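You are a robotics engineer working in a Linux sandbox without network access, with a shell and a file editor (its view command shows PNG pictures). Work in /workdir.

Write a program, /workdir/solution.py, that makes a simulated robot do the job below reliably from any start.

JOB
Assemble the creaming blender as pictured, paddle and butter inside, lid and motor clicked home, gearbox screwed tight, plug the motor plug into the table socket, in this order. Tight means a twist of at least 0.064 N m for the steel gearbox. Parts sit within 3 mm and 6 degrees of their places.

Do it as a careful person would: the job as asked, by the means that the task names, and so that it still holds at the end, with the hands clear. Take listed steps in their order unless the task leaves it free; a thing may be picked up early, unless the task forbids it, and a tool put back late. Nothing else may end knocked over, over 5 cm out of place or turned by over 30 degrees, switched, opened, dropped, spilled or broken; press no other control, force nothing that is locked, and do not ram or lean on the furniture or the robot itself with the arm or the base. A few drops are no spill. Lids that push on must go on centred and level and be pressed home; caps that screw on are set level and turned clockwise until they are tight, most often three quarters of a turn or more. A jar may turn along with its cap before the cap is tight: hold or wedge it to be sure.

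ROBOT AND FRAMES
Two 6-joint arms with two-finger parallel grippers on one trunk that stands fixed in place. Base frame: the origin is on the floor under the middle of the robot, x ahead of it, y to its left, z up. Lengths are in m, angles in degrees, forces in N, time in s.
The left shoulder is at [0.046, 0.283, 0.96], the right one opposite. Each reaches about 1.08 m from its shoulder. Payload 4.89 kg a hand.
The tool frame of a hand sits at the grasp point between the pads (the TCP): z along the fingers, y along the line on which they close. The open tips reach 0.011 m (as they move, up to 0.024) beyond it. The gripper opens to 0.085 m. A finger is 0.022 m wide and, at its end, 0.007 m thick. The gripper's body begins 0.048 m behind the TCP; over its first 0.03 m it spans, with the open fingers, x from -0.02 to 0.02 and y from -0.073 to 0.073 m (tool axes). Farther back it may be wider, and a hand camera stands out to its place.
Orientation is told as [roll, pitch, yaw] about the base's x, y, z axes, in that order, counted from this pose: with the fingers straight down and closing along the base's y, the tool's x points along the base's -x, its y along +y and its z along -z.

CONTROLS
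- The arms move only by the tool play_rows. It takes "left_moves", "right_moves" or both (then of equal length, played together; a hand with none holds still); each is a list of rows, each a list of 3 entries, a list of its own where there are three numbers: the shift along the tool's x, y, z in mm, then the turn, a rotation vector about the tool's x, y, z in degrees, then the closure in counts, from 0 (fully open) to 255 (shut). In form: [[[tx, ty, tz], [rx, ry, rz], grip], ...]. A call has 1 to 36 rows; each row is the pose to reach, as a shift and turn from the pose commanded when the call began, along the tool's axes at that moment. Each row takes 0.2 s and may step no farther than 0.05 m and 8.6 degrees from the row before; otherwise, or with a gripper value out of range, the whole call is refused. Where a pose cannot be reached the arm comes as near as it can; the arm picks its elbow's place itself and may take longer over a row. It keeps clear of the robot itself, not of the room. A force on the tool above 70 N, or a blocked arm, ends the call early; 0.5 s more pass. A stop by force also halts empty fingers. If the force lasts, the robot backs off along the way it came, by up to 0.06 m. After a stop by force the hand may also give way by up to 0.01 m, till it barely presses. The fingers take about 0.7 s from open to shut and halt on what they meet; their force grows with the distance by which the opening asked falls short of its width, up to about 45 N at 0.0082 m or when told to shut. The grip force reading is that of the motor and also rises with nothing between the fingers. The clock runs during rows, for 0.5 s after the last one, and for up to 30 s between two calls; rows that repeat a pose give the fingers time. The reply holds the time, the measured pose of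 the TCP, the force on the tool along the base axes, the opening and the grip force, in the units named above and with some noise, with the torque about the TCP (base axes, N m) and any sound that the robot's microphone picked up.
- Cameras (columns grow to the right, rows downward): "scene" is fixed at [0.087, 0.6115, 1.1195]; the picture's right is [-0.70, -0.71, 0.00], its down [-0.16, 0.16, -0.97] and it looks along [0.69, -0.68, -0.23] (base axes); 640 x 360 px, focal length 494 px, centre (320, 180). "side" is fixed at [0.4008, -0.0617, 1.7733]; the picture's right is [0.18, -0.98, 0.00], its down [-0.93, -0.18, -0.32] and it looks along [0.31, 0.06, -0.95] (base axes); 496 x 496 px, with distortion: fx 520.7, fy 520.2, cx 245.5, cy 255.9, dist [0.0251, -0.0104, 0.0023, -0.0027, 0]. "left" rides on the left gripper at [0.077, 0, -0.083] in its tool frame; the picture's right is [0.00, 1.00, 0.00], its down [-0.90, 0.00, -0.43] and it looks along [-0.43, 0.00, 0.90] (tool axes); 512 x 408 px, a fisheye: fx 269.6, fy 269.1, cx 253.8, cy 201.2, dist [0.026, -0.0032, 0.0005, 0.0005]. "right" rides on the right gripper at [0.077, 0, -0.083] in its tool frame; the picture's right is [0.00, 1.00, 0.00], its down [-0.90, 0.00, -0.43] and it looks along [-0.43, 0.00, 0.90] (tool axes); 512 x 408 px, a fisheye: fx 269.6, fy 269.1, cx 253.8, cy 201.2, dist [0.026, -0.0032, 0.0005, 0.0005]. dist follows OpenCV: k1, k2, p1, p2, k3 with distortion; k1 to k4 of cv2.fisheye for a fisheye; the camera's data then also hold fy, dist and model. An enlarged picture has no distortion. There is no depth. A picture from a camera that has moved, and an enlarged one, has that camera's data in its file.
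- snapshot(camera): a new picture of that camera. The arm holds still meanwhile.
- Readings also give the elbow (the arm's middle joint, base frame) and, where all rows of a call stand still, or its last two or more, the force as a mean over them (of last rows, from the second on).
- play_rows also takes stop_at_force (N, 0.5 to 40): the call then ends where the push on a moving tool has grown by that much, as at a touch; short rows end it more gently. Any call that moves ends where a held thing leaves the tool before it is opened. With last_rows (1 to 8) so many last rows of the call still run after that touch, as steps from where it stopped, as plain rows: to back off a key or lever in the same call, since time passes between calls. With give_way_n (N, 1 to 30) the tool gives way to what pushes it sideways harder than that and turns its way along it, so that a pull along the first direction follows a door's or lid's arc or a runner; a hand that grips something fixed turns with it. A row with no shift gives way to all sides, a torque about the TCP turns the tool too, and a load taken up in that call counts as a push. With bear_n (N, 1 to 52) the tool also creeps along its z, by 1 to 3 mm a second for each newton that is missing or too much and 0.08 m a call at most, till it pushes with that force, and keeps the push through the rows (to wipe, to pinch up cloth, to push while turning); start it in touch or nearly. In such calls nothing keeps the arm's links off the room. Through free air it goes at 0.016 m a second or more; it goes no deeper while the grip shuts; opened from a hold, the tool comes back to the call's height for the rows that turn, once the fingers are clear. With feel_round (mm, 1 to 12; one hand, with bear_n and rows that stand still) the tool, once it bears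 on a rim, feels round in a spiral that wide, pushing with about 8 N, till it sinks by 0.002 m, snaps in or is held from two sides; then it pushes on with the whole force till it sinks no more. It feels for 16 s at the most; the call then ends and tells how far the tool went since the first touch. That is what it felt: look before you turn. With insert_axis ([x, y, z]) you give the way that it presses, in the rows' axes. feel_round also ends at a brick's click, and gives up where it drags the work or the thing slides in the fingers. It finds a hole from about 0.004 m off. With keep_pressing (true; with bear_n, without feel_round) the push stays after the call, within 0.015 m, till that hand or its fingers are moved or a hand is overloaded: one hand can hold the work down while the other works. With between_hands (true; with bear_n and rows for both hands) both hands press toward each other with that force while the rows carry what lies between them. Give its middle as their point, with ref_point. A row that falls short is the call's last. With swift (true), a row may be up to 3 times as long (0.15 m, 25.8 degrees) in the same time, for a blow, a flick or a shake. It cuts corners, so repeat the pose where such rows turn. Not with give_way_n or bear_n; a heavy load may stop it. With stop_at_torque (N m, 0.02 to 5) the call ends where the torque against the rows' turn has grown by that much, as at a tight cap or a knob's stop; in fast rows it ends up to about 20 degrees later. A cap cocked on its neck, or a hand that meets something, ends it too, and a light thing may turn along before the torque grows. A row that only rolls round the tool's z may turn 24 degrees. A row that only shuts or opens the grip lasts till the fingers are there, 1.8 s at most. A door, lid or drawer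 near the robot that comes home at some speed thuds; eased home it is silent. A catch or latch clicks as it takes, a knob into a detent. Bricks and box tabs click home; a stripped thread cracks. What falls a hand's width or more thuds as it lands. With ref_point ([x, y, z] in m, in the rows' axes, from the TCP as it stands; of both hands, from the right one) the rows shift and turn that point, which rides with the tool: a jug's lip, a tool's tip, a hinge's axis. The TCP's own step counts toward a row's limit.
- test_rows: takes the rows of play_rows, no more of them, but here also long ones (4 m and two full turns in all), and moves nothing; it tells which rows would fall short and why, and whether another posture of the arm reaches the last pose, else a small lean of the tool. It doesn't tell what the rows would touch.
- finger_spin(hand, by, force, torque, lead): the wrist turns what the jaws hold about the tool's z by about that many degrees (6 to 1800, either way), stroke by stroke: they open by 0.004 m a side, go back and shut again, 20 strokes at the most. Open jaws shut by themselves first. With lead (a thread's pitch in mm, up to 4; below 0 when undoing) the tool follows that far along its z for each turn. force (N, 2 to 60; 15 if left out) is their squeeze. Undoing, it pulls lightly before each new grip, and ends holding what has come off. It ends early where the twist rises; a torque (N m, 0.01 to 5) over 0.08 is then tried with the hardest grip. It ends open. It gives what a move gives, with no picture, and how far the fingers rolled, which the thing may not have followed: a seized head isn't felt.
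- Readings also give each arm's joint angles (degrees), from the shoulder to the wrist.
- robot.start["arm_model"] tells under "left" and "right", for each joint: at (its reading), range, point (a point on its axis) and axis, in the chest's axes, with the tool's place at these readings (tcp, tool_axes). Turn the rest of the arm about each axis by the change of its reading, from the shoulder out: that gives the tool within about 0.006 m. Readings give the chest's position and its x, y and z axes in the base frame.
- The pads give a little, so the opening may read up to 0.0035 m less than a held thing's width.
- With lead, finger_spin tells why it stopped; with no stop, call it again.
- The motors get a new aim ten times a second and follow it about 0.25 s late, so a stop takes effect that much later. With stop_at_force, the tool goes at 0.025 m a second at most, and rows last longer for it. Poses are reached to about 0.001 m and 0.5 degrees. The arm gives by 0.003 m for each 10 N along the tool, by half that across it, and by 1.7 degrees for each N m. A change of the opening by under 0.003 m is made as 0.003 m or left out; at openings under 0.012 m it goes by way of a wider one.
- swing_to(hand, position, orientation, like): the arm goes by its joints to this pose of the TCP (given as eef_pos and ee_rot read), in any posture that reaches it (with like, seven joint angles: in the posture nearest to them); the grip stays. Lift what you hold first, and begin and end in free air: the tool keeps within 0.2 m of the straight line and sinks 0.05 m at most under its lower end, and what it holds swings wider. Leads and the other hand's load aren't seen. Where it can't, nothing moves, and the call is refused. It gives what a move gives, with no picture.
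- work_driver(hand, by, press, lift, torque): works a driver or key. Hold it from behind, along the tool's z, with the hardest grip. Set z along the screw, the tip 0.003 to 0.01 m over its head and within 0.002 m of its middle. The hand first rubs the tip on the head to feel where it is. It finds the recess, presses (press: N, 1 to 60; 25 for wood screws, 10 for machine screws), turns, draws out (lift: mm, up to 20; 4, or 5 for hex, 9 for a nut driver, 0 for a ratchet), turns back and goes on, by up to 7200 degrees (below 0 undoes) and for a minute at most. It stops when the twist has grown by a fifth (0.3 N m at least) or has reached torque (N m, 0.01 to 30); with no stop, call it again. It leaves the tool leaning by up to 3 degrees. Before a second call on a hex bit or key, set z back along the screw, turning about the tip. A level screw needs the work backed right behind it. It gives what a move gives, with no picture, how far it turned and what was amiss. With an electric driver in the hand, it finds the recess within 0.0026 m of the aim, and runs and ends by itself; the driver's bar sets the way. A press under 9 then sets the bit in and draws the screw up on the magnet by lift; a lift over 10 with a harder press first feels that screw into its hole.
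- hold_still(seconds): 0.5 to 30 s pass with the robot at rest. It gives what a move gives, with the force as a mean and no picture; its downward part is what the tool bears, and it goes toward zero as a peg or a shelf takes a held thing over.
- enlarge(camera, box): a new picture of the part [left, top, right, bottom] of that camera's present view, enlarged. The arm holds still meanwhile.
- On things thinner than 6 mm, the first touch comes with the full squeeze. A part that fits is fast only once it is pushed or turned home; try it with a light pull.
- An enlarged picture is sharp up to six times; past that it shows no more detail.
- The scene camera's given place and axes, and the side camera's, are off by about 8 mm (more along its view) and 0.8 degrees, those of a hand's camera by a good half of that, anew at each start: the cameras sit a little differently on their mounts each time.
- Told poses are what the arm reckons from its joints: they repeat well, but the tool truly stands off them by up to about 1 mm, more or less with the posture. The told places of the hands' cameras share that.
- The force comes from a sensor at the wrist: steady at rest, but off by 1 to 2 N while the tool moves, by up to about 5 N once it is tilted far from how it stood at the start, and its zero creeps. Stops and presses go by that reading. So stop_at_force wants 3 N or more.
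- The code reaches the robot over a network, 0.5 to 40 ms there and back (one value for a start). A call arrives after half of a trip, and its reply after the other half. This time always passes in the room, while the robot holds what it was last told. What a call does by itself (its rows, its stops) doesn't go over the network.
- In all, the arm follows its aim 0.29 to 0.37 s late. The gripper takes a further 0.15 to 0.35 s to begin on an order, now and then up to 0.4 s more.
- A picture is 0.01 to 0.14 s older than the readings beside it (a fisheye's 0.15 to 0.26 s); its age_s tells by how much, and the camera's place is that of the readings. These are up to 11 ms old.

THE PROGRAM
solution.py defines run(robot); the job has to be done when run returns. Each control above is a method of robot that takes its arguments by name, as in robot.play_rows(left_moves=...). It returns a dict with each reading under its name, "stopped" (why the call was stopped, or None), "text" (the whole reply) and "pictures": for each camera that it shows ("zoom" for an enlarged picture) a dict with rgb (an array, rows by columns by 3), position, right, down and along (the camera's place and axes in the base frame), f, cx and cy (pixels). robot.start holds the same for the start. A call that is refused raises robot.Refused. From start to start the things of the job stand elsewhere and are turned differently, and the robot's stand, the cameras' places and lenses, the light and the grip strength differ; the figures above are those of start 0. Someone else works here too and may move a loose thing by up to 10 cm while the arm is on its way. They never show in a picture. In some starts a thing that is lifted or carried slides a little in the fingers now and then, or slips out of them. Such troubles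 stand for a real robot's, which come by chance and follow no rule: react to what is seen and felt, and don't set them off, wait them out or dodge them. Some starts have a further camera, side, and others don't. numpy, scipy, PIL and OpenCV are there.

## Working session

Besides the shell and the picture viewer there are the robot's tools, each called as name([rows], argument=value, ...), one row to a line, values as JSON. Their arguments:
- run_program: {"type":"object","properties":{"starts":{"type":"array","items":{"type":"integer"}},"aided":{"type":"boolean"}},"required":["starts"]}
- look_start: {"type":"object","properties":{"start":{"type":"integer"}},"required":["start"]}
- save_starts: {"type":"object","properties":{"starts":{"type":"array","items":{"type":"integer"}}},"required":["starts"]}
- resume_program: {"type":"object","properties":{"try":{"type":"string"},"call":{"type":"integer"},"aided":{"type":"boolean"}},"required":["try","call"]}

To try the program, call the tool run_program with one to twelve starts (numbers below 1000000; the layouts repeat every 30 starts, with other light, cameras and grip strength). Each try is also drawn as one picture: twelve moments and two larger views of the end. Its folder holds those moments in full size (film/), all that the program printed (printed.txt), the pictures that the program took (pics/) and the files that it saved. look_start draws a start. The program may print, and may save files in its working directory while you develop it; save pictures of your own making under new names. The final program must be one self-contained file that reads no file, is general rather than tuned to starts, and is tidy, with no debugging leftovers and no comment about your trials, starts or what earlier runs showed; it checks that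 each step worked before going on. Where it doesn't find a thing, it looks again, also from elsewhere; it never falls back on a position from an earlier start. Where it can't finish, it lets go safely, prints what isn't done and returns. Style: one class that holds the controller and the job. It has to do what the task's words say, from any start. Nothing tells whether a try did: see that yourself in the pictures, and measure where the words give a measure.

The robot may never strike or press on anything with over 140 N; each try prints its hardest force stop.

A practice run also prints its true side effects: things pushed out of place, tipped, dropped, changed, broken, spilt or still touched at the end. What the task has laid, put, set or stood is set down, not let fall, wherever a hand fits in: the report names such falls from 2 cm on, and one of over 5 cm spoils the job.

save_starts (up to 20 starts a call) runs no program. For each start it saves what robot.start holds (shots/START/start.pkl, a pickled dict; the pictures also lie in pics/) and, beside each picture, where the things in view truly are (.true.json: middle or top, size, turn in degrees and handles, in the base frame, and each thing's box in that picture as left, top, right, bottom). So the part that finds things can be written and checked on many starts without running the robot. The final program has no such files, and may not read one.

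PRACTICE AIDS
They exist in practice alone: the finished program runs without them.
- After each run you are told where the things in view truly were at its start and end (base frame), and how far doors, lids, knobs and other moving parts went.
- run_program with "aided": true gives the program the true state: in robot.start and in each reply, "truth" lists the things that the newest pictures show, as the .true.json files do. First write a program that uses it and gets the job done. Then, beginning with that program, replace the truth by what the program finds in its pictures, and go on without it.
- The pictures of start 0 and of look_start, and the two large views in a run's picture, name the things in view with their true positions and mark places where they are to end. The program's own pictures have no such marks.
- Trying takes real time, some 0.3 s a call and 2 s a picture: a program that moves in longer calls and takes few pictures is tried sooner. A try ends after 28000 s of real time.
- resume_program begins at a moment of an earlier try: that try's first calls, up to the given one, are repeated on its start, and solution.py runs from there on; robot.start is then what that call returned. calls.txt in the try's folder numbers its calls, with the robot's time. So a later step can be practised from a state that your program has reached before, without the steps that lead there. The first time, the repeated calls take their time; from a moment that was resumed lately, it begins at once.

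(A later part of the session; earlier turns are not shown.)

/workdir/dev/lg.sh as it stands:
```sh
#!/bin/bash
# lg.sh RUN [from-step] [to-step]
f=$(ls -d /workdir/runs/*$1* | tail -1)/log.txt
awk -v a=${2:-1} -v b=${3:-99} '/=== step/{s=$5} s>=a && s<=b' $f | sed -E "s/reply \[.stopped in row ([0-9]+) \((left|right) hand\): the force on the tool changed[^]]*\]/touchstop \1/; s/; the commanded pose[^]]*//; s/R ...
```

```bash
cd /workdir; sed -n 331,660p dev/p4_job.py
```

```text
        for rank, guess, spread in self.guesses(name, pictures, last, near):
            if rank and best[0] > max(0.58 - 0.04 * rank, enough + 0.05):
                break
            T, quality = fit(SHAPES[kind(name)], guess, pictures, spread, count=140 if near else 60)
            quality -= 0.1 * (name in self.gone and gap(T, self.gone[name]) < 0.02)
            best = max(best, (quality, T), key=lambda option: option[0])
            qs.append(quality)  # DEV
        self.log('detect', name, len(qs), np.round(sorted(qs)[::-1][:4], 2), np.argmax(qs + [0]), best[0] and round(lean(best[1])))  # DEV
        if best[0] > enough:
            self.put(name, best[1])
        return best[0] > enough

    def find_parts(self):
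        """Surveys the table and notes where the stack and all loose parts are. Returns those that it missed."""
        self.last_survey = pictures = self.survey()
        if self.table is None:
            self.map_table(pictures)
        self.bare = table_top(pictures, self.table)[0] & self.extent
        self.cords = cv2.dilate(bright_lines(level(pictures, self.table + 3 * MM), 0.1).astype(np.uint8), disc(0.008))
        before, self.at = self.at, {name: T for name, T in self.at.items() if name in self.stack + ['socket']}
        sought = [self.sight('tub')] + [name for name in PARTS if name not in self.stack + list(self.at)]
        missing = [name for name in sought if not self.detect(name, pictures, before.get(name)) and name != 'holder']
        self.at = {**before, **self.at}
        self.misses += bool(missing)
        if not len(self.walls) and not self.unknown():
            self.map_boards()
        return missing

    def unknown(self):
        """The parts that were not seen yet."""
        return [name for name in PARTS if name not in self.at and name != 'holder']

    def due(self):
        """The part that goes on the stack next."""
        return next((name for name in ('paddle', 'lid', 'gearbox', 'motor') if name not in self.stack), None)

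    def sight(self, name):
        """The part by which a part is seen best: for the tub, the one that covers it."""
        return [part for part in self.stack if part in ('tub', 'lid', 'gearbox')][-1] if name == 'tub' else name

    def viewpoint(self, name, near):
        """A pose close to a given one, from which the camera sees much of a part."""
        ahead = unit(np.cross(near[:3, 1], Z))
        shifts = np.array([up * Z + far * ahead for up in (0, 0.04, 0.08, 0.13)
                           for far in (0, 0.04, -0.04, 0.08, -0.08, 0.13, -0.13)])
        peeks = pose(np.outer([0, 0.06, -0.06], Y)) @ turn(Y, [0, 30, 30])
        poses = products(pose(shifts) @ near, peeks)
        detours = np.add.outer(1.5 * np.linalg.norm(shifts, axis=1), [0, 0.4, 0.4]).ravel()
        points = outline(SHAPES[kind(name)], self.at[name], place(self.view(self.hand, near)['eye']), 60)[0]
        seen = np.array([in_view(self.view(self.hand, T), points, self.cover(T)).mean() for T in poses])
        strain = self.strain(self.hand, poses, self.balls(self.hand), self.obstacles())
        return poses[np.argmax(seen - detours - 0.1 * np.minimum(strain, 100))]

    def measure(self, name, picture=None):
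        """Refines a part's pose by a close picture. Tells whether it was there."""
        model, T = SHAPES[kind(name)], self.at[name]
        picture = picture or self.picture(self.hand, apply(T, SKINS[kind(name)]))
        yaw = 6 * (kind(name) in ('paddle', 'butter', 'plug', 'socket') or 45 < lean(T) < 135)
        rocks = [0] if name in self.stack + ['socket'] else [dict(plug=5, motor=1).get(name, 0), 8]
        fits = [fit(model, T, [picture], (3, 3, 1 + rock / 3, rock, rock, yaw), cover=self.cover(picture['tool']))
                for rock in rocks]
        T, quality = fits[-1 if fits[-1][1] > fits[0][1] + 0.08 else 0]
        self.log('measure', name, T, quality, picture)  # DEV
        there = quality > SURE.get(name, 0.33)
        if there:
            self.put(name, T)
        return there

    def look_around(self, name):
        """Searches the surroundings of a part's place from two heights. Tells whether it was found."""
        pictures = [self.picture(self.hand)]
        self.travel(self.raised(self.hand, pose(0.07 * Z) @ self.tool()[None], self.table + 0.12)[0])
        return self.detect(name, pictures + [self.picture(self.hand)], self.at[name], near=True)

    def locate(self, name, near):
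        """Measures a part from near a pose. If it is gone, searches for it and returns False."""
        self.travel(self.viewpoint(name, near))
        if self.measure(name):
            return True
        before = self.at[name]
        if not self.look_around(name):
            require(not self.held, f'the {name} is not where it was')
            if name not in self.stack:
                self.gone[name] = before
            missing = self.find_parts()
            found = self.detect(name, self.last_survey, self.at[name]) if name in self.stack else name not in missing
            require(found, f'the {name} was not found')
        return gap(self.at[name], before) < 3 * MM and np.linalg.norm(rotvec(between(before, self.at[name]))) < 5

    def measure_held(self, also=np.zeros((0, 3))):
        """Measures how the part lies in the fingers, which let it slide and swing in the plane of their pads.

        Butter is only seen to be there. Returns the picture, which shows some more points too.
        """
        tool, model = self.tool(), SHAPES[kind(self.held)]
        picture = self.picture(self.hand, np.vstack([apply(tool @ self.in_hand, SKINS[kind(self.held)]), also]))
        if kind(self.held) == 'butter':
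            middle = project(picture, apply(tool @ self.in_hand, model['middle'][None, None]))
            _, green, blue = sample(picture['rgb'], middle)[0, 0]
            self.log('held', self.held, tool @ self.in_hand, green / blue, picture)  # DEV
            self.check_hold(green > 1.45 * blue)
            return picture
        cover, quality = self.cover(tool, False), -1
        starts = [(2.5, slide, swing) for slide in (0, 0.012, 0.024) for swing in (0, 15, -15, 30, -30, 45, -45)]
        for k, slide, swing in [(1, 0, 0)] + starts:
            found = fit(model, pose(-slide * Z) @ tool @ turn(Y, swing) @ self.in_hand, [picture],
                        (3 * k, 0.7, 3 * k, 1, 3 * k, 1), 0.005 * k, axes=tool, cover=cover)
            if found[1] > quality + 0.04:
                T, quality = found
            if quality > 0.56:
                break
        self.log('held', self.held, T, quality, picture)  # DEV
        require(quality > 0.33, f'the {self.held} lies askew in the fingers')
        self.in_hand = between(tool, T)
        return picture

    # ---- taking and placing

    def seat_costs(self, hand, name, tools, opening, way=None, back=0.05):
        """How awkward it is to come to tool poses from above or along a way, and to leave them along the fingers."""
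        if kind(name) == 'butter' and way is not None:
            tools, opening = pose(0.035 * Z) @ tools, LOOSE
        balls, obstacles = hand_balls(opening), self.obstacles([name])
        cost = self.strain(hand, tools, balls, obstacles)
        good = np.isfinite(cost)
        stages = [pose(back * (Z if way is None else -way)) @ tools[good], tools[good] @ pose(-back * Z)]
        if name == 'motor' and way is not None:
            stages.append(tools[good] @ pose(-CORD_GAP * Z))
        for stage in stages:
            cost[good] = np.maximum(cost[good], self.strain(hand, stage, balls, obstacles))
        return cost

    def placing_costs(self, hand, name, grips, goals, way, extra=0):
        """For each hold, how awkward the best of some goals is."""
        costs = self.seat_costs(hand, name, goals[:, None] @ grips.holds, grips.opening, way)
        return (costs + np.reshape(extra, (-1, 1))).min(0)

    def choose_grip(self, name, grips, goals=None, way=None, extra=0):
        """The best hand, turn and hold for taking a part, if need be to one of some poses, or None."""
        best = (np.inf, None)
        for hand in HANDS:
            cost = self.seat_costs(hand, name, self.at[name] @ grips.turns[:, None] @ grips.holds, grips.opening)
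            cost += np.linspace(0, 1, len(grips.holds)) + 0.1 * (hand != self.hand)
            cost += 0.3 * np.abs(grips.turns[:, None, 2, 1] > 0)
            if goals is not None and np.isfinite(cost).any():
                cost += self.placing_costs(hand, name, grips, goals, way, extra)
            i, j = np.unravel_index(cost.argmin(), cost.shape)
            best = min(best, (cost[i, j], (hand, grips.turns[i], grips.holds[j])), key=lambda option: option[0])
        self.log('grip', name, round(best[0], 2), best[1] and (best[1][0], np.round(joints(self.arms[best[1][0]], self.at[name] @ best[1][1] @ best[1][2])[0]), round(180 - lean(self.at[name] @ best[1][1] @ best[1][2]))))  # DEV
        return best[1]

    def choose_goal(self, goals, way=None, extra=0):
        """The number of the pose to which the held part is brought most easily."""
        arm, tools = self.arms[self.hand], goals @ np.linalg.inv(self.in_hand)
        cost = self.seat_costs(self.hand, self.held, tools, self.grips.opening, way) + extra
        cost += np.abs(joints(arm, tools)[0] - joints(arm, self.tool())[0]).sum(1) / 800
        require(np.isfinite(cost.min()), f'the {self.held} cannot be brought to its place in this grip')
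        return cost.argmin()

    def grasp(self, name, grips, turned_by, hold, back=0.05):
        """Comes to a part along the fingers and closes them on it."""
        tool, self.openings[self.hand] = self.at[name] @ turned_by @ hold, grips.opening
        self.travel(tool @ pose(-back * Z))
        if self.feel(tool, 0) and np.linalg.norm(place(tool) - place(self.tool())) > 4 * MM:
            self.move(self.tool() @ pose(-back * Z))
            require(False, f'the fingers met something on their way to the {name}')
        if kind(name) == 'butter':
            self.pinch(grips.width)
        else:
            self.set_opening(max(grips.width - 14 * MM, 0))
        found = self.reading[self.hand + '_width']
        self.log('grasp', name, found, self.reading[self.hand + '_grip_force'])  # DEV
        if abs(found - grips.width) > 3 * MM:
            self.let_go(grips.opening, back)
            require(False, f'the fingers did not close well on the {name}')
        self.held, self.grips = name, grips
        self.in_hand = np.linalg.inv(turned_by @ hold if name == 'paddle' else hold)
        self.taken_from = tool @ self.in_hand

    def pinch(self, width):
        """Closes on something soft in short steps, just until the fingers feel it."""
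        for squeeze in (1 * MM, 1.35 * MM):
            self.set_opening(width - squeeze + 3.4 * MM, 5)
            self.set_opening(width - squeeze, 6)
            if self.reading[self.hand + '_grip_force'] > 0.6:
                break

    def let_go(self, opening=None, back=0.05):
        self.held = None
        self.set_opening(opening or self.grips.opening)
        self.move(self.tool() @ pose(-back * Z), step=0.02)

    def take(self, name, grips, goals=lambda: None, way=None, extra=0):
        """Picks a part up so that it can go to one of the poses that goals() gives. Tells whether a grip allows it."""
        for _ in range(4):
            choice = self.choose_grip(name, grips, goals(), way, extra)
            if not choice:
                return False
            hand, turned_by, hold = choice
            self.use(hand)
            self.openings[hand] = grips.opening
            if self.locate(name, self.at[name] @ turned_by @ hold @ pose(-0.05 * Z)):
                self.grasp(name, grips, turned_by, hold)
                in_socket = name == 'plug' and gap(self.at[name], self.at['socket'] @ PLUGGED) < 0.02
                in_socket &= self.at[name][2, 3] > self.table + 0.025
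                self.move(pose(0.05 * (-self.at['socket'][:3, 0] if in_socket else Z)) @ self.tool(), step=0.015)
                self.log('lifted', self.reading[hand + '_force'], self.reading[hand + '_wrist_torque'], np.round((self.tool() @ self.in_hand)[:3, 2], 2))  # DEV
                return True
        require(False, f'the {name} could not be measured')

    def set_down(self, goals, extra=0):
        """Sets the held part down on the table, at the best of some poses."""
        name, T = self.held, goals[self.choose_goal(goals, None, extra)]
        aim = lambda height: pose(height * Z) @ T @ np.linalg.inv(self.in_hand)
        self.travel(aim(0.04))
        try:
            self.measure_held()
        except RuntimeError:
            require(self.held, f'the {name} was lost on the way')
        self.move(aim(0.04))
        self.feel(aim(-4 * MM), 0.014)
        self.put(name, self.tool() @ self.in_hand)
        self.let_go()

    def spots(self, name, wish):
        """Poses on bare spots of the table for a part, and how poorly each suits. wish(poses) adds to that."""
        free = (self.bare | footprint(apply(self.at[name], SKINS[kind(name)]), 0.02)) & self.extent
        free &= ~self.taken(0, self.stack if name == 'tub' else [name])
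        space = cv2.distanceTransform(free.astype(np.uint8), cv2.DIST_L2, 3) * GRID
        room = cv2.distanceTransform((free | ~self.extent).astype(np.uint8), cv2.DIST_L2, 3) * GRID
        places = FIELD[::8, ::8][space[::8, ::8] > 0.02]
        rests = dict(motor=ROUND[::2] @ RESTS['motor'][1][0], plug=ROUND[::2], paddle=ROUND[:18:3])
        poses = products(pose(np.c_[places, np.full(len(places), self.table)]), rests.get(name, pose()[None]))
        under = cells(apply(poses, SKINS[kind(name)][::17]))
        cost = 3 * np.exp(-room[under].min(1) / 0.03) + 3 * self.cords[under].max(1) + wish(poses)
        cost[space[under].min(1) < 4 * MM] = np.inf
        turns = pose()[None] if name in rests else ROUND[::2]
        best = np.argsort(cost)[:200 // len(turns)]
        require(np.isfinite(cost[best]).any(), f'there is no free spot for the {name}')
        return products(poses[best], turns), np.repeat(cost[best], len(turns))

    def handy(self, name):
        """Tells for poses of a part on the table how poorly it could be taken on from there."""
        middle, socket = pose([0.72, 0, 0]), self.at['socket']
        if name == 'motor':
            return lambda T: 4 * gap(T @ pose(0.25 * Z), socket) + 4 * gap(T @ pose(0.08 * Z), middle) + T[:, 0, 2]
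        if name == 'plug':
            return lambda T: 6 * gap(T, socket @ pose(-0.13 * X)) - 1.5 * T[:, :3, 0] @ socket[:3, 0]
        return lambda T: 6 * gap(T, middle)

    def shift(self, name, wish):
        """Moves a part to a bare spot of the table, or pushes it free if no grip gets at it."""
        goals, extra = self.spots(name, wish)
        if self.take(name, MOVING[kind(name)], lambda: goals, None, extra):
            self.set_down(goals, extra)
        else:
            self.nudge(name, wish)

    def plan_push(self, name, wish):
        """The hand, the first pose and the shift of the push that gives a part the most room."""
        skin, balls = apply(self.at[name], SKINS[kind(name)]), hand_balls(0)
        everything, others = self.obstacles(), self.obstacles(self.stack if name == 'tub' else [name])
        middle, best = skin.mean(0) * [1, 1, 0], (np.inf, None)
        for along in ROUND[::2]:
            way, side = along[:3, :2].T
            shifts = np.outer(np.arange(0, 0.11, 0.01), way)
            swept = skin[::5] + shifts[:, None]
            clear = others.query(swept, distance_upper_bound=0.1)[0].min(1)
            free = np.cumprod((clear > min(clear[0], 5 * MM) - 2 * MM) & self.extent[cells(swept)].all(1))
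            gain = np.where(free, 8 * np.exp(-clear / 0.025) + wish(pose(shifts) @ self.at[name]), np.inf)[2:]
            for height in [h for h in (0.005, 0.014, 0.035, 0.048) if h < np.ptp(skin[:, 2]) - 5 * MM and free[2]]:
                met = skin[(np.abs((skin - middle) @ side) < 0.011) & (skin[:, 2] > self.table + height)]
                back = ((met - middle) @ way).min(initial=0) - PUSH_GAP
                tools = pose(middle + back * way + (self.table + height) * Z) @ along @ PUSHES
                shift = shifts[2 + gain.argmin()] + 0.008 * way
                stages = [(tools, everything), (tools @ pose(-0.06 * Z), everything),
                          (pose(shift / 2) @ tools, others), (pose(shift) @ tools, others)]
                for hand in HANDS:
                    cost = np.max([self.strain(hand, poses, balls, near) for poses, near in stages], 0)
                    best = min(best, (gain.min() + cost.min() + 60 * height, (hand, tools[cost.argmin()], shift)),
                               key=lambda option: option[0])
        require(best[1], f'the {name} is out of reach')
        self.log('push', name, round(best[0], 2), best[1][0], place(best[1][1]), best[1][1][:3, 2], best[1][2])  # DEV
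        return best[1]

    def nudge(self, name, wish):
        """Pushes a part over the table with the shut fingertips."""
        hand, start, shift = self.plan_push(name, wish)
        self.use(hand)
        self.openings[hand] = OPEN
        if self.locate(self.sight(name), start @ pose(-0.1 * Z)):
            self.set_opening(0)
            self.travel(start @ pose(-0.06 * Z))
            if not self.feel(start, 0):
                self.feel(pose(shift) @ start, 0, 15)
                pushed = (place(self.tool()) - place(start)) * [1, 1, 0] - 0.008 * unit(shift)
                self.put(name, pose(pushed) @ self.at[name])
                self.move(pose(-5 * MM * unit(shift)) @ self.tool())
            self.move(self.tool() @ pose(-0.1 * Z))
            self.openings[hand] = OPEN
            self.locate(self.sight(name), self.tool())

    def plan_hand_over(self, taker, goals, way):
        """Where the held part is best offered to the other hand, and that hand's turn and hold on it."""
        grips, giving = FITTING[self.held], np.linalg.inv(self.in_hand)
        own, other, obstacles = hand_balls(self.grips.width + 0.016), hand_balls(grips.opening), self.obstacles()
        taking = products(grips.turns, grips.holds)
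        apart = np.array([(cdist(points, apply(giving, own[:, :3])) - other[:, 3:] - own[:, 3]).min()
                          for points in apply(taking, other[:, :3])])
        hold_costs = np.where(apart > 3 * MM, 4 * np.exp(-apart / 0.012), np.inf)
        hold_costs += np.tile(self.placing_costs(taker, self.held, grips, goals, way), len(grips.turns))
        holds = np.argsort(hold_costs)[:60]
        poses = products(pose(np.add(OFFERS, self.table * Z)), pose(R=Rotation.random(500, 0).as_matrix()))

        def costs(hand, tools, balls):
            from_own_side = HANDS[hand] * tools[..., 1, 2] < -0.35
            cost = np.full(from_own_side.shape, np.inf)
            cost[from_own_side] = self.strain(hand, tools[from_own_side], balls, obstacles)
            return cost

        offers = costs(self.hand, poses @ giving, self.balls(self.hand)) + 4 * place(poses)[:, 2]
        best = np.argsort(offers)[:150]
        tools = poses[best, None] @ taking[holds]
        cost = offers[best, None] + hold_costs[holds] + np.maximum(costs(taker, tools, other),
                                                                   costs(taker, tools @ pose(-0.09 * Z), other))
        i, j = np.unravel_index(cost.argmin(), cost.shape)
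        self.log('hand over', cost[i, j], apart[holds[j]], np.round(tools[i, j][:3, 2:].T, 2), np.round((poses[best[i]] @ giving)[:3, 2], 2))  # DEV
        require(np.isfinite(cost[i, j]), f'the {self.held} cannot be passed to the other hand')
        turn_number, hold_number = divmod(holds[j], len(grips.holds))
        return poses[best[i]], grips.turns[turn_number], grips.holds[hold_number]
```

```bash
cd /workdir; sed -n 661,960p dev/p4_job.py
```

```text
    def hand_over(self, goals, way):
        """Passes the held part to the other hand, in a grip with which it can go to one of some poses."""
        name, giver, opening = self.held, self.hand, self.grips.opening
        taker, = set(HANDS) - {giver}
        offer, turned_by, hold = self.plan_hand_over(taker, goals, way)
        self.travel(offer @ np.linalg.inv(self.in_hand))
        self.measure_held()
        self.move(offer @ np.linalg.inv(self.in_hand))
        self.at[name], self.hand, self.held = offer, taker, None
        try:
            self.grasp(name, FITTING[name], turned_by, hold, 0.09)
        except RuntimeError:
            self.travel(station(taker, *WAITING))
            self.hand, self.held = giver, name
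            raise
        self.hand = giver
        self.let_go(opening, 0.09)
        self.use(taker)
        self.held = name

    def fetch(self, name, goals, way):
        """Gets a part into a hand, in a grip with which it can go to one of the poses that goals() gives."""
        for _ in range(5):
            if self.take(name, FITTING[kind(name)], goals, way):
                return
            if name not in RIGHTING or lean(self.at[name]) < 45:
                self.shift(name, self.handy(name))
            elif self.take(name, RIGHTING[name]):
                return self.hand_over(goals(), way)
            else:
                self.nudge(name, self.handy(name))
        require(False, f'no grip takes the {name} to its place')

    def line_up(self, base, seats, way, hover, extra=0):
        """Brings the held part to hover before the best of its seats on a base. Returns its pose when home there."""
        sight, located = self.sight(base), False
        best_seat = lambda: seats[self.choose_goal(self.at[base] @ seats, way, extra)]
        aim = lambda: pose(-hover * way) @ self.at[base] @ seat @ np.linalg.inv(self.in_hand)
        for _ in range(9):
            seat = best_seat()
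            if not located:
                self.travel(self.viewpoint(sight, pose(-0.035 * way) @ aim()))
                self.measure_held()
                seat = best_seat()
                located = self.locate(sight, aim())
                continue
            self.travel(aim())
            view = self.view(self.hand, self.tool())
            points = outline(SHAPES[sight], self.at[sight], place(view['eye']))[0]
            seen = in_view(view, points, self.cover(self.tool()))
            picture = self.measure_held(points[seen])
            located = seen.mean() < 0.5 or self.measure(sight, picture)
            off = between(self.tool(), aim())
            if located and np.linalg.norm(place(off)) < 2.5 * MM and np.linalg.norm(rotvec(off)) < 2:
                self.move(aim())
                return self.at[base] @ seat
        require(False, f'the {self.held} could not be lined up with the {sight}')

    def short_of(self, home, way):
        """How far the held part still has to go along a way."""
        return (place(home) - place(self.tool() @ self.in_hand)) @ way

    def insert(self, name, base, seats, hover, play, way=-Z, extra=0):
        """Takes a part and feels it into a seat until it is at most play short of home. Returns its home."""
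        self.fetch(name, lambda: self.at[base] @ seats, way)
        for attempt in range(3):
            home = self.line_up(base, seats, way, hover, extra)
            above, self.clicked = self.tool(), False
            self.feel(pose(7 * MM * way) @ home @ np.linalg.inv(self.in_hand), min(hover, 0.032) + 4 * MM)
            self.log('touch', name, round(self.short_of(home, way) / MM, 1))  # DEV
            if self.short_of(home, way) > play and attempt:
                self.press(way, 10, feel_round=4)
            if -4 * MM < self.short_of(home, way) <= play:
                return home
            self.move(above, step=0.01)
        require(False, f'the {name} does not go into its place')

    def click_home(self, way):
        """Presses the held part until it clicks."""
        for force in (26, 34, 44, 52):
            if not self.clicked:
                self.press(way, force)
                self.log('press', force, self.clicked)  # DEV
        if not self.clicked:
            self.move(pose(-0.03 * way) @ self.tool(), step=0.01)
            require(False, f'the {self.held} did not click')

    def leave(self, name, home):
        """Lets go of a part that is in its place on the stack, and looks whether it stays there."""
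        self.at[name] = home
        self.stack.append(name)
        self.let_go(back=CORD_GAP if name == 'motor' else 0.05)
        self.locate(name, self.tool())

    def leave_loose(self, name, home):
        """The same for a part that nothing holds in its place."""
        try:
            self.leave(name, home)
            if name == 'paddle':
                foot = self.at[name]
                self.locate('tub', self.tool())
                require(gap(foot, self.at['tub']) < 5 * MM, 'the paddle is not on its pin')
        except RuntimeError:
            self.stack.remove(name)
            raise

    # ---- the steps

    def seats(self, name):
        return pose(SEATS[name] * Z) @ ROUND

    def butter_slack(self, poses):
        """The reach to spare, straight down over some poses, of the hand that gets at the butter."""
        cubes = [self.at[name] for name in CUBES if name not in self.stack]
        arm = min(self.arms.values(), key=lambda arm: max(gap(T, pose(arm['base'])) for T in cubes))
        return joints(arm, pose(place(poses) + 0.15 * Z) @ DOWN)[1]

    def reach_into_tub(self):
        """Moves the tub nearer if a hand could not work straight down over it where it stands."""
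        tub = self.at['tub']
        if self.butter_slack(tub[None])[0] < 0.015 or (
                'paddle' in self.stack and self.butter_slack(self.at['paddle'] @ BESIDE_BLADES).min() < 0.007):
            wanted = 0.04 if 'paddle' in self.stack else 0.022
            self.shift('tub', lambda T: np.where(self.butter_slack(T) > wanted, 0, np.inf)
                       + 8 * gap(T, tub) + 5 * gap(T, self.at['socket']))

    def find_all(self):
        if self.unknown():
            self.find_parts()
        require(not self.unknown(), 'not found: ' + ', '.join(self.unknown()))

    def make_room(self):
        """Moves the motor if its cord runs over the tub, and the tub if it stands too far off."""
        if cord_near(self.last_survey, self.at['tub']):
            self.shift('motor', self.handy('motor'))
            self.find_parts()
        self.reach_into_tub()

    def fit_paddle(self):
        """Sets the paddle on its pin, turned so that both sides of its blades are within reach."""
        seats = self.seats('paddle')
        slack = self.butter_slack((self.at['tub'] @ seats)[:, None] @ BESIDE_BLADES).min(1)
        extra = 300 * np.maximum(0.012 - slack, 0)
        self.leave_loose('paddle', self.insert('paddle', 'tub', seats, 0.09, 4 * MM, extra=extra))

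    def add_butter(self, name):
        """Sets a cube on the tub's floor, on a free side of the blades."""
        if gap(self.at[name], self.at['tub']) < 0.05:
            return self.stack.append(name)
        self.reach_into_tub()
        seats = BESIDE_BLADES
        for other in set(CUBES) - {name}:
            if gap(self.at[other], self.at['tub']) < 0.05:
                seats = seats[[np.argmax(gap(self.at['paddle'] @ seats, self.at[other]))]]
        self.fetch(name, lambda: self.at['paddle'] @ seats, -Z)
        home = self.line_up('paddle', seats, -Z, 0.1)
        self.feel(pose(2 * MM * Z) @ home @ np.linalg.inv(self.in_hand), 0.02, 4)
        self.log('touch', name, round(self.short_of(home, -Z) / MM, 1))  # DEV
        if self.short_of(home, -Z) > 0.016:
            self.move(pose(0.1 * Z) @ home @ np.linalg.inv(self.in_hand), step=0.01)
            require(False, f'the {name} does not go down into the tub')
        self.held, self.at[name] = None, home
        self.set_opening(LOOSE)
        self.move(pose(0.1 * Z) @ self.tool(), step=0.015)
        self.travel(self.viewpoint(name, self.tool()))
        require((self.measure(name) or self.look_around(name))
                and gap(self.at[name], self.at['tub']) < 0.05, f'the {name} is not in the tub')
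        self.stack.append(name)

    def click_on(self, name, hover, play):
        if name not in self.stack:
            home = self.insert(name, 'tub', self.seats(name), hover, play)
            self.click_home(-Z)
            self.leave(name, home)

    def set_gearbox(self):
        home = self.insert('gearbox', 'tub', self.seats('gearbox'), 0.045, 6 * MM)
        self.leave_loose('gearbox', pose(3 * MM * Z) @ home)

    def plan_stroke(self, holds, back):
        """The longest run of some holds round the gearbox that there is room for: its length, hand and first hold."""
        tools, strokes = self.at['gearbox'] @ holds, []
        for hand in HANDS:
            free = self.seat_costs(hand, 'gearbox', tools, FITTING['gearbox'].opening, back=back) < 2.5
            runs = [np.argmin(np.r_[np.roll(free, -k)[:-12], False]) for k in range(len(holds))]
            strokes.append((max(runs) + 0.5 * (hand == self.hand), hand, holds[np.argmax(runs)]))
        return max(strokes, key=lambda stroke: stroke[0])

    def tighten_gearbox(self):
        """Turns the gearbox clockwise, stroke by stroke, until the twist rises."""
        holds, back = turn(Z, -np.arange(0, 360, 5)) @ grips((0, 0, 24), 12, 52, [0]), 0.032
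        for _ in range(8):
            length, hand, hold = self.plan_stroke(holds, back)
            if length < 8:
                self.nudge('tub', self.handy('tub'))
                continue
            self.use(hand)
            self.openings[hand] = FITTING['gearbox'].opening
            if not self.locate('gearbox', self.at['gearbox'] @ hold @ pose(-back * Z)):
                continue
            self.grasp('gearbox', FITTING['gearbox'], pose(), hold, back)
            try:
                tight = self.twist(5 * (int(length) - 5))
            finally:
                self.let_go(back=back)
            if tight:
                self.at['gearbox'][2, 3] = self.at['tub'][2, 3] + SEATS['gearbox']
                return
        require(False, 'the gearbox does not get tight')

    def twist(self, degrees):
        """One stroke of at most so many degrees. Tells whether the gearbox held against twice the twist asked for."""
        start, rest = self.tool(), self.reading[self.hand + '_wrist_torque'][2]
        roll = lambda angles, **options: self.play({self.hand: self.tool() @ turn(Z, angles)}, bear_n=4, **options)
        for done in range(0, degrees, 150):
            stopped = roll(np.arange(5, min(degrees - done, 150) + 1, 5), stop_at_torque=0.1)
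            self.log('roll', stopped, self.reading[self.hand + '_wrist_torque'], np.round(place(self.tool()) - place(start), 4), heading(self.tool()[:3, 0]) - heading(start[:3, 0]))  # DEV
            for _ in range(5 * bool(stopped)):
                roll(np.r_[1:5, 4, 4, 4])
                self.log('roll', self.reading[self.hand + '_wrist_torque'], rest)  # DEV
                if self.reading[self.hand + '_wrist_torque'][2] - rest > 0.128:
                    return True
            if stopped:
                break
        return False

    def plug_in(self):
        way, off = self.at['socket'][:3, 0], lambda: place(between(self.at['socket'] @ PLUGGED, self.at['plug']))
        if np.linalg.norm(off()) > 4 * MM:
            home = self.insert('plug', 'socket', PLUGGED[None], 0.028, 14.5 * MM, way)
            self.click_home(way)
            self.at['plug'] = home
            self.let_go()
        self.locate('plug', self.at['plug'] @ FITTING['plug'].holds[0] @ pose(-0.05 * Z))
        require(np.linalg.norm(off()) < 4 * MM, 'the plug is not in the socket')

    def put_away(self):
        """Sets the held part down again: where it came from, or else on a bare spot."""
        goals, extra = self.spots(self.held, self.handy(self.held))
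        if self.taken_from[2, 3] < self.table + 0.05:
            goals, extra = np.vstack([goals, [self.taken_from]]), np.r_[extra, extra.min()]
        self.set_down(goals, extra)

    def recover(self):
        """After a trouble: puts away what is held and looks at everything anew."""
        if self.held:
            self.put_away()
        if self.table is not None:
            self.find_parts()

    def still_stands(self):
        """Whether the blender, seen from where the left hand waits, stands as it was left."""
        self.use('left')
        self.travel(station('left', *WAITING[:3], -45, 40))
        return self.measure('motor')

    def do_job(self):
        steps = [('find the parts', self.find_all),
                 ('make room', self.make_room),
                 ('fit the paddle', self.fit_paddle),
                 ('add the first butter cube', lambda: self.add_butter('butter 1')),
                 ('add the second butter cube', lambda: self.add_butter('butter 2')),
                 ('click the lid on', lambda: self.click_on('lid', 0.035, 4 * MM)),
                 ('set the gearbox on', self.set_gearbox),
                 ('screw the gearbox tight', self.tighten_gearbox),
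                 ('click the motor in', lambda: self.click_on('motor', 0.028, 6 * MM)),
                 ('plug the motor in', self.plug_in)]
        steps = steps[self.first_step:]  # DEV
        while steps and self.attempt(*steps[0]):
            steps.pop(0)
        undone = [label for label, _ in steps]
        try:
            if self.held:
                self.put_away()
            self.use(None)
            if 'motor' in self.stack and not self.still_stands():
                undone.append('leave the blender standing in its place')
        except self.troubles as trouble:
            undone.append(f'draw the hands clear ({trouble})')
        print('Not done: ' + '; '.join(undone) if undone else 'The blender is assembled and plugged in.')

    def attempt(self, label, step):
        """Does a step, with some more tries if it goes wrong. Tells whether it worked."""
        for count in range(8):
            try:
                if count:
                    self.recover()
                step()
                return True
            except self.troubles as trouble:
                print(f'Could not {label}: {trouble}.')
        return False


def run(robot):
    Assembler(robot).do_job()
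```

```bash
cd /workdir; dev/lg.sh 056_start3017 0 200 | tail -14; echo; dev/lg.sh 056_start3018 6 8 | head -90
```

```text
#263 held plug q 0.68 moved [-0.1 -0.1 -0.5] [0 0 0.] ERR [-0.3 0.1 0.4] tilt 0.2/90
#265 touchstop 10 [-0.4, 1.2, 1.4]
#265 touch plug 14.6
#268 held plug q 0.68 moved [-0.5 0. 0.2] [0 0.1 -0.1] ERR [0.7 -0.4 0.7] tilt 0.1/90
#270 measure socket q 0.73 moved [0 0.2 0.7] [0 0 -0.1] ERR [0.5 -0.3 0.2] tilt 0.0/90
#272 held plug q 0.66 moved [0.4 0.1 -0.4] [0. -0.3 0. ] ERR [0.3 -0.4 0.9] tilt 0.2/90
#274 touchstop 10 [-0.5, 1.1, -0.2]
#274 touch plug 13.7
#275 press 26 False
#276 reply ['heard: snap'] [-32.7, -2.9, 3.7]
#276 press 34 True
#280 measure plug q 0.66 moved [-0.3 0.1 0. ] [-0.1 0 -0.2] ERR [0.6 -0.1 0.7] tilt 0.1/90
#283 measure motor q 0.68 moved [0.4 -2. -0.1] [0. 0 0.] ERR [-0.7 -2.1 0 ] tilt 0.0/0
#283 end

#100 === step 6 set the gearbox on
#100 grip gearbox 3.23 ('right', ([11., 83., 18., 125., 72., -35.]), 30)
#103 measure gearbox q 0.73 moved [0.5 -0.6 0.4] [0 0. -0.] ERR [0.6 -0.7 0.2] tilt 0.0/0
#106 grasp gearbox 0.0383 0.0
#108 !!! ('the fingers did not close well on the gearbox')
#127 survey 12
#127 detect lid 5 [0.39 0.11 0.09 0.08] 0 0
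#127 detect holder 4 [0.43 0.19 0.18 0.15] 0 0
#127 detect gearbox 28 [0.42 0.31 0.25 0.25] 0 0
#127 detect motor 3 [0.59 0.21 0.13] 1 92
#127 detect plug 4 [0.58 0.42 0.09 0.08] 2 0
#127 grip gearbox inf None
#127 push gearbox 7.96 left [1.0325 0.0899 0.7939] [0.509 -0.2939 -0.809 ] [-0.044 -0.0762 0. ]
#129 measure gearbox q 0.59 moved [-0.1 0.3 0. ] [0. 0. 0.] ERR [0.2 0.1 0. ] tilt 0.0/0
#137 measure gearbox q 0.11 moved [1.8 1.5 0 ] [0. 0. 0.] ERR [-8.1 7.5 0. ] tilt 0.0/0
#140 detect gearbox 122 [0.44 0.34 0.33 0.31] 0 0
#159 survey 12
#159 detect lid 5 [0.39 0.12 0.11 0.08] 0 0
#159 detect holder 4 [0.43 0.19 0.17 0.17] 0 0
#159 detect gearbox 124 [0.3 0.29 0.28 0.24] 0 0
#159 detect motor 3 [0.59 0.22 0.13] 1 92
#159 detect plug 4 [0.58 0.41 0.09 0.08] 2 0
#159 !!! ('the gearbox was not found')
#178 survey 12
#178 detect lid 6 [0.38 0.16 0.15 0.15] 0 0
#178 detect holder 4 [0.42 0.2 0.18 0.17] 0 0
#178 detect gearbox 126 [0.33 0.33 0.31 0.27] 2 93
#178 detect motor 3 [0.61 0.21 0.14] 1 92
#178 detect plug 4 [0.57 0.44 0.12 0.09] 2 0
#178 grip gearbox 3.18 ('right', ([10., 82., 20., 122., 68., -46.]), 30)
#180 measure gearbox q 0.13 moved [1.3 -0.3 0. ] [0. 0. -0.] ERR [-8.5 5.7 0.1] tilt 0.0/0
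#183 detect gearbox 123 [0.48 0.32 0.32 0.32] 0 0
#183 grip gearbox 2.98 ('right', ([12., 80., 26., 132., 76., -25.]), 30)
#185 measure gearbox q 0.73 moved [-0.6 -0.1 0.2] [0 0. -0.] ERR [0.6 -0.1 0.1] tilt 0.0/0
#188 grasp gearbox 0.0529 35.5
#189 lifted [-0.3, 1.9, -0.6] [-0.24, -0.03, -0.11] [0. 0 1.]
#191 held gearbox q 0.76 moved [0.9 -0.2 0. ] [0.2 0. -0.1] ERR [0.2 0.3 0.5] tilt 0.3/0
#193 measure lid q 0.64 moved [0.8 0.4 -0.2] [0. 0 0.] ERR [1.6 0.5 -0.5] tilt 0.0/0
#195 held gearbox q 0.66 moved [0.2 0 0.1] [0 -0.1 0. ] ERR [0.9 0.3 -0.5] tilt 0.3/0
#195 measure lid q 0.68 moved [-0.2 -0.2 0.1] [0. 0. 0.] ERR [1.4 0.3 -0.4] tilt 0.0/0
#198 touchstop 15 [-1.0, 1.1, 0.1]
#198 touch gearbox 3.8
#202 measure gearbox q 0.69 moved [-0.4 -0.7 0.7] [0 0. -0.] ERR [1. -0.4 0.4] tilt 0.0/0
#202 === step 7 screw the gearbox tight
#205 measure gearbox q 0.77 moved [-1. 0 -0.2] [0 0 0.] ERR [0 -0.4 0.2] tilt 0.0/0
#208 grasp gearbox 0.0516 35.9
#209 roll None [0.38, 0.05, 0.05] [-0.0016 -0.0009 -0.0024] 209.8
#210 reply ['stopped in row 7 (left hand): the torque grew by the amount asked] [-0.9, -0.3, 1.9]
#210 roll stopped in row 7 (left hand): the torque grew by the amount asked] [-0.0012 -0.001 -0.003 ] 181.40000000000003
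#211 roll [-0.02, -0.06, 0.23] 0.05
#213 === step 8 click the motor in
#213 grip motor 0.36 ('right', ([13., 52., 70., 102., 65., 49.]), 32)
#216 measure motor q 0.76 moved [0.2 -0.6 0.3] [0 0 -0.1] ERR [1.1 -1.1 -0.3] tilt 92.0/92
#219 grasp motor 0.0521 36.0
#220 lifted [0.8, 0.3, -5.4] [-0.04, 0.14, 0.07] [0.76 -0.65 -0.04]
#221 reply ['heard: thud', 'stopped in row 5 (right hand): the held thing left the tool] [0.5, 0.4, -0.7]
#221 DROP motor [0.695 -0.03 0.888]
#221 !!! ('the motor slipped out of the fingers')
#240 survey 12
#240 detect gearbox 4 [0.44 0.13 0.13 0.1 ] 0 0
#240 detect holder 6 [0.35 0.23 0.19 0.19] 0 0
#240 detect motor 4 [0.61 0.21 0.17 0.13] 1 92
#240 detect plug 6 [0.52 0.41 0.19 0.16] 2 0
#240 grip motor 0.26 ('right', ([14., 53., 68., 102., 64., 51.]), 32)
#242 measure motor q 0.82 moved [0.7 -0.9 0 ] [0 0 0.] ERR [1. -0.3 -0.5] tilt 92.0/92
#245 grasp motor 0.0516 35.7
#246 lifted [0.9, -0.2, -5.2] [0.03, 0.14, 0.05] [0.75 -0.66 -0.04]
#248 held motor q 0.68 moved [0.5 -0.2 3.5] [-0.4 3. 0.7] ERR [0.8 0.5 0.8] tilt 2.8/2
#250 measure gearbox q 0.74 moved [1.4 -0.7 0.1] [0. 0 0.] ERR [0.8 -0.3 0.3] tilt 0.0/0
#252 held motor q 0.71 moved [0. 0.3 0.1] [0 0.1 0. ] ERR [1.6 1.4 0.3] tilt 0.0/1
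#254 touchstop 18 [0.8, 2.3, -0.7]
#254 touch motor 1.1
#255 reply ['heard: snap'] [2.8, 5.1, 21.9]
#255 press 26 True
#259 measure motor q 0.67 moved [-0.9 -0.3 0.4] [0. 0. -0.] ERR [-0.1 -0.6 0.7] tilt 0.0/0
```

```bash
cd /workdir; dev/lg.sh 056_start3019 8 8 | head -60; ls runs | tail -5; ls runs/056_start3017
```

```text
#130 === step 8 click the motor in
#130 grip motor 1.38 ('left', ([10., 60., 52., 100., 90., -56.]), 12)
#132 measure motor q 0.80 moved [0. 0.4 1.1] [0.2 0.1 -0.1] ERR [1.6 -0.9 -0.2] tilt 92.2/92
#135 grasp motor 0.0514 37.2
#136 lifted [1.4, 1.8, -6.5] [0.07, 0.07, 0.13] [0.41 -0.91 -0.04]
#138 held motor q 0.63 moved [0.9 0.1 3.1] [0.2 18.9 1.3] ERR [0.3 -0.2 1. ] tilt 18.8/19
#138 !!! ('the motor cannot be brought to its place in this grip')
#140 held motor q 0.62 moved [-0.5 0.4 0.8] [-0.1 0.2 0.2] ERR [1.4 -0.6 0 ] tilt 92.2/92
#143 touchstop 8 [0.3, -0.1, -1.3]
#164 survey 12
#164 detect gearbox 2 [0.5 0.26] 0 0
#164 detect holder 4 [0.46 0.21 0.19 0.15] 0 0
#164 detect motor 4 [0.56 0.23 0.13 0.11] 1 92
#164 detect plug 4 [0.69 0.49 0.11 0.1 ] 2 0
#164 grip motor 1.27 ('left', ([11., 63., 45., 93., 94., -55.]), 16)
#166 measure motor q 0.82 moved [-0.4 0. 0.8] [-0.3 -0.2 -0.3] ERR [1.1 -1. -0.4] tilt 91.6/91
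#169 grasp motor 0.0522 37.1
#170 lifted [0.1, 0.5, -5.1] [-0.06, 0.01, 0.0] [0.4 -0.92 -0.03]
#172 held motor q 0.63 moved [0.4 0.6 0.4] [0 0.2 0. ] ERR [0.7 0.5 1.4] tilt 0.3/0
#174 measure gearbox q 0.72 moved [0.1 0.5 1.3] [0. 0 0.] ERR [0.6 0. 1. ] tilt 0.0/0
#176 held motor q 0.60 moved [0. -0.3 -0.1] [0 0.3 0. ] ERR [0.5 -0.2 1.3] tilt 0.2/1
#176 measure gearbox q 0.56 moved [-0.2 -0.1 -0.2] [0. 0. 0.] ERR [0.3 0 0.9] tilt 0.0/0
#178 touchstop 12 [-2.6, -2.1, -3.4]
#178 touch motor 10.1
#181 held motor q 0.64 moved [0.1 0.3 0.3] [0 -0.1 0 ] ERR [1.1 -0.2 1.3] tilt 0.2/1
#183 measure gearbox q 0.73 moved [-0.1 0.3 0.3] [0. 0 -0.] ERR [0.3 0.3 1.2] tilt 0.0/0
#185 held motor q 0.63 moved [0.2 0 0.1] [0 0.2 0. ] ERR [1.2 -0.8 0.5] tilt 0.1/1
#185 measure gearbox q 0.56 moved [0.1 -0.2 -0.4] [0. 0. 0.] ERR [0.4 0.1 0.8] tilt 0.0/0
#187 touchstop 17 [-2.0, -2.1, -1.8]
#187 touch motor 1.3
#188 reply ['heard: snap'] [-1.0, -1.6, 20.9]
#188 press 26 True
#192 measure motor q 0.54 moved [-0.7 0.1 0.7] [0. 0 -0.] ERR [-0.3 0.2 1.5] tilt 0.0/0
056_start3015
056_start3016
056_start3017
056_start3018
056_start3019
calls.txt
film
film.png
log.txt
looks.pkl
pics
printed.txt
solution.py
state0.pkl
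state1.pkl
state2.pkl
state3.pkl
state4.pkl
state5.pkl
state6.pkl
state7.pkl
state8.pkl
state9.pkl
survey1.pkl
survey2.pkl
survey3.pkl
```

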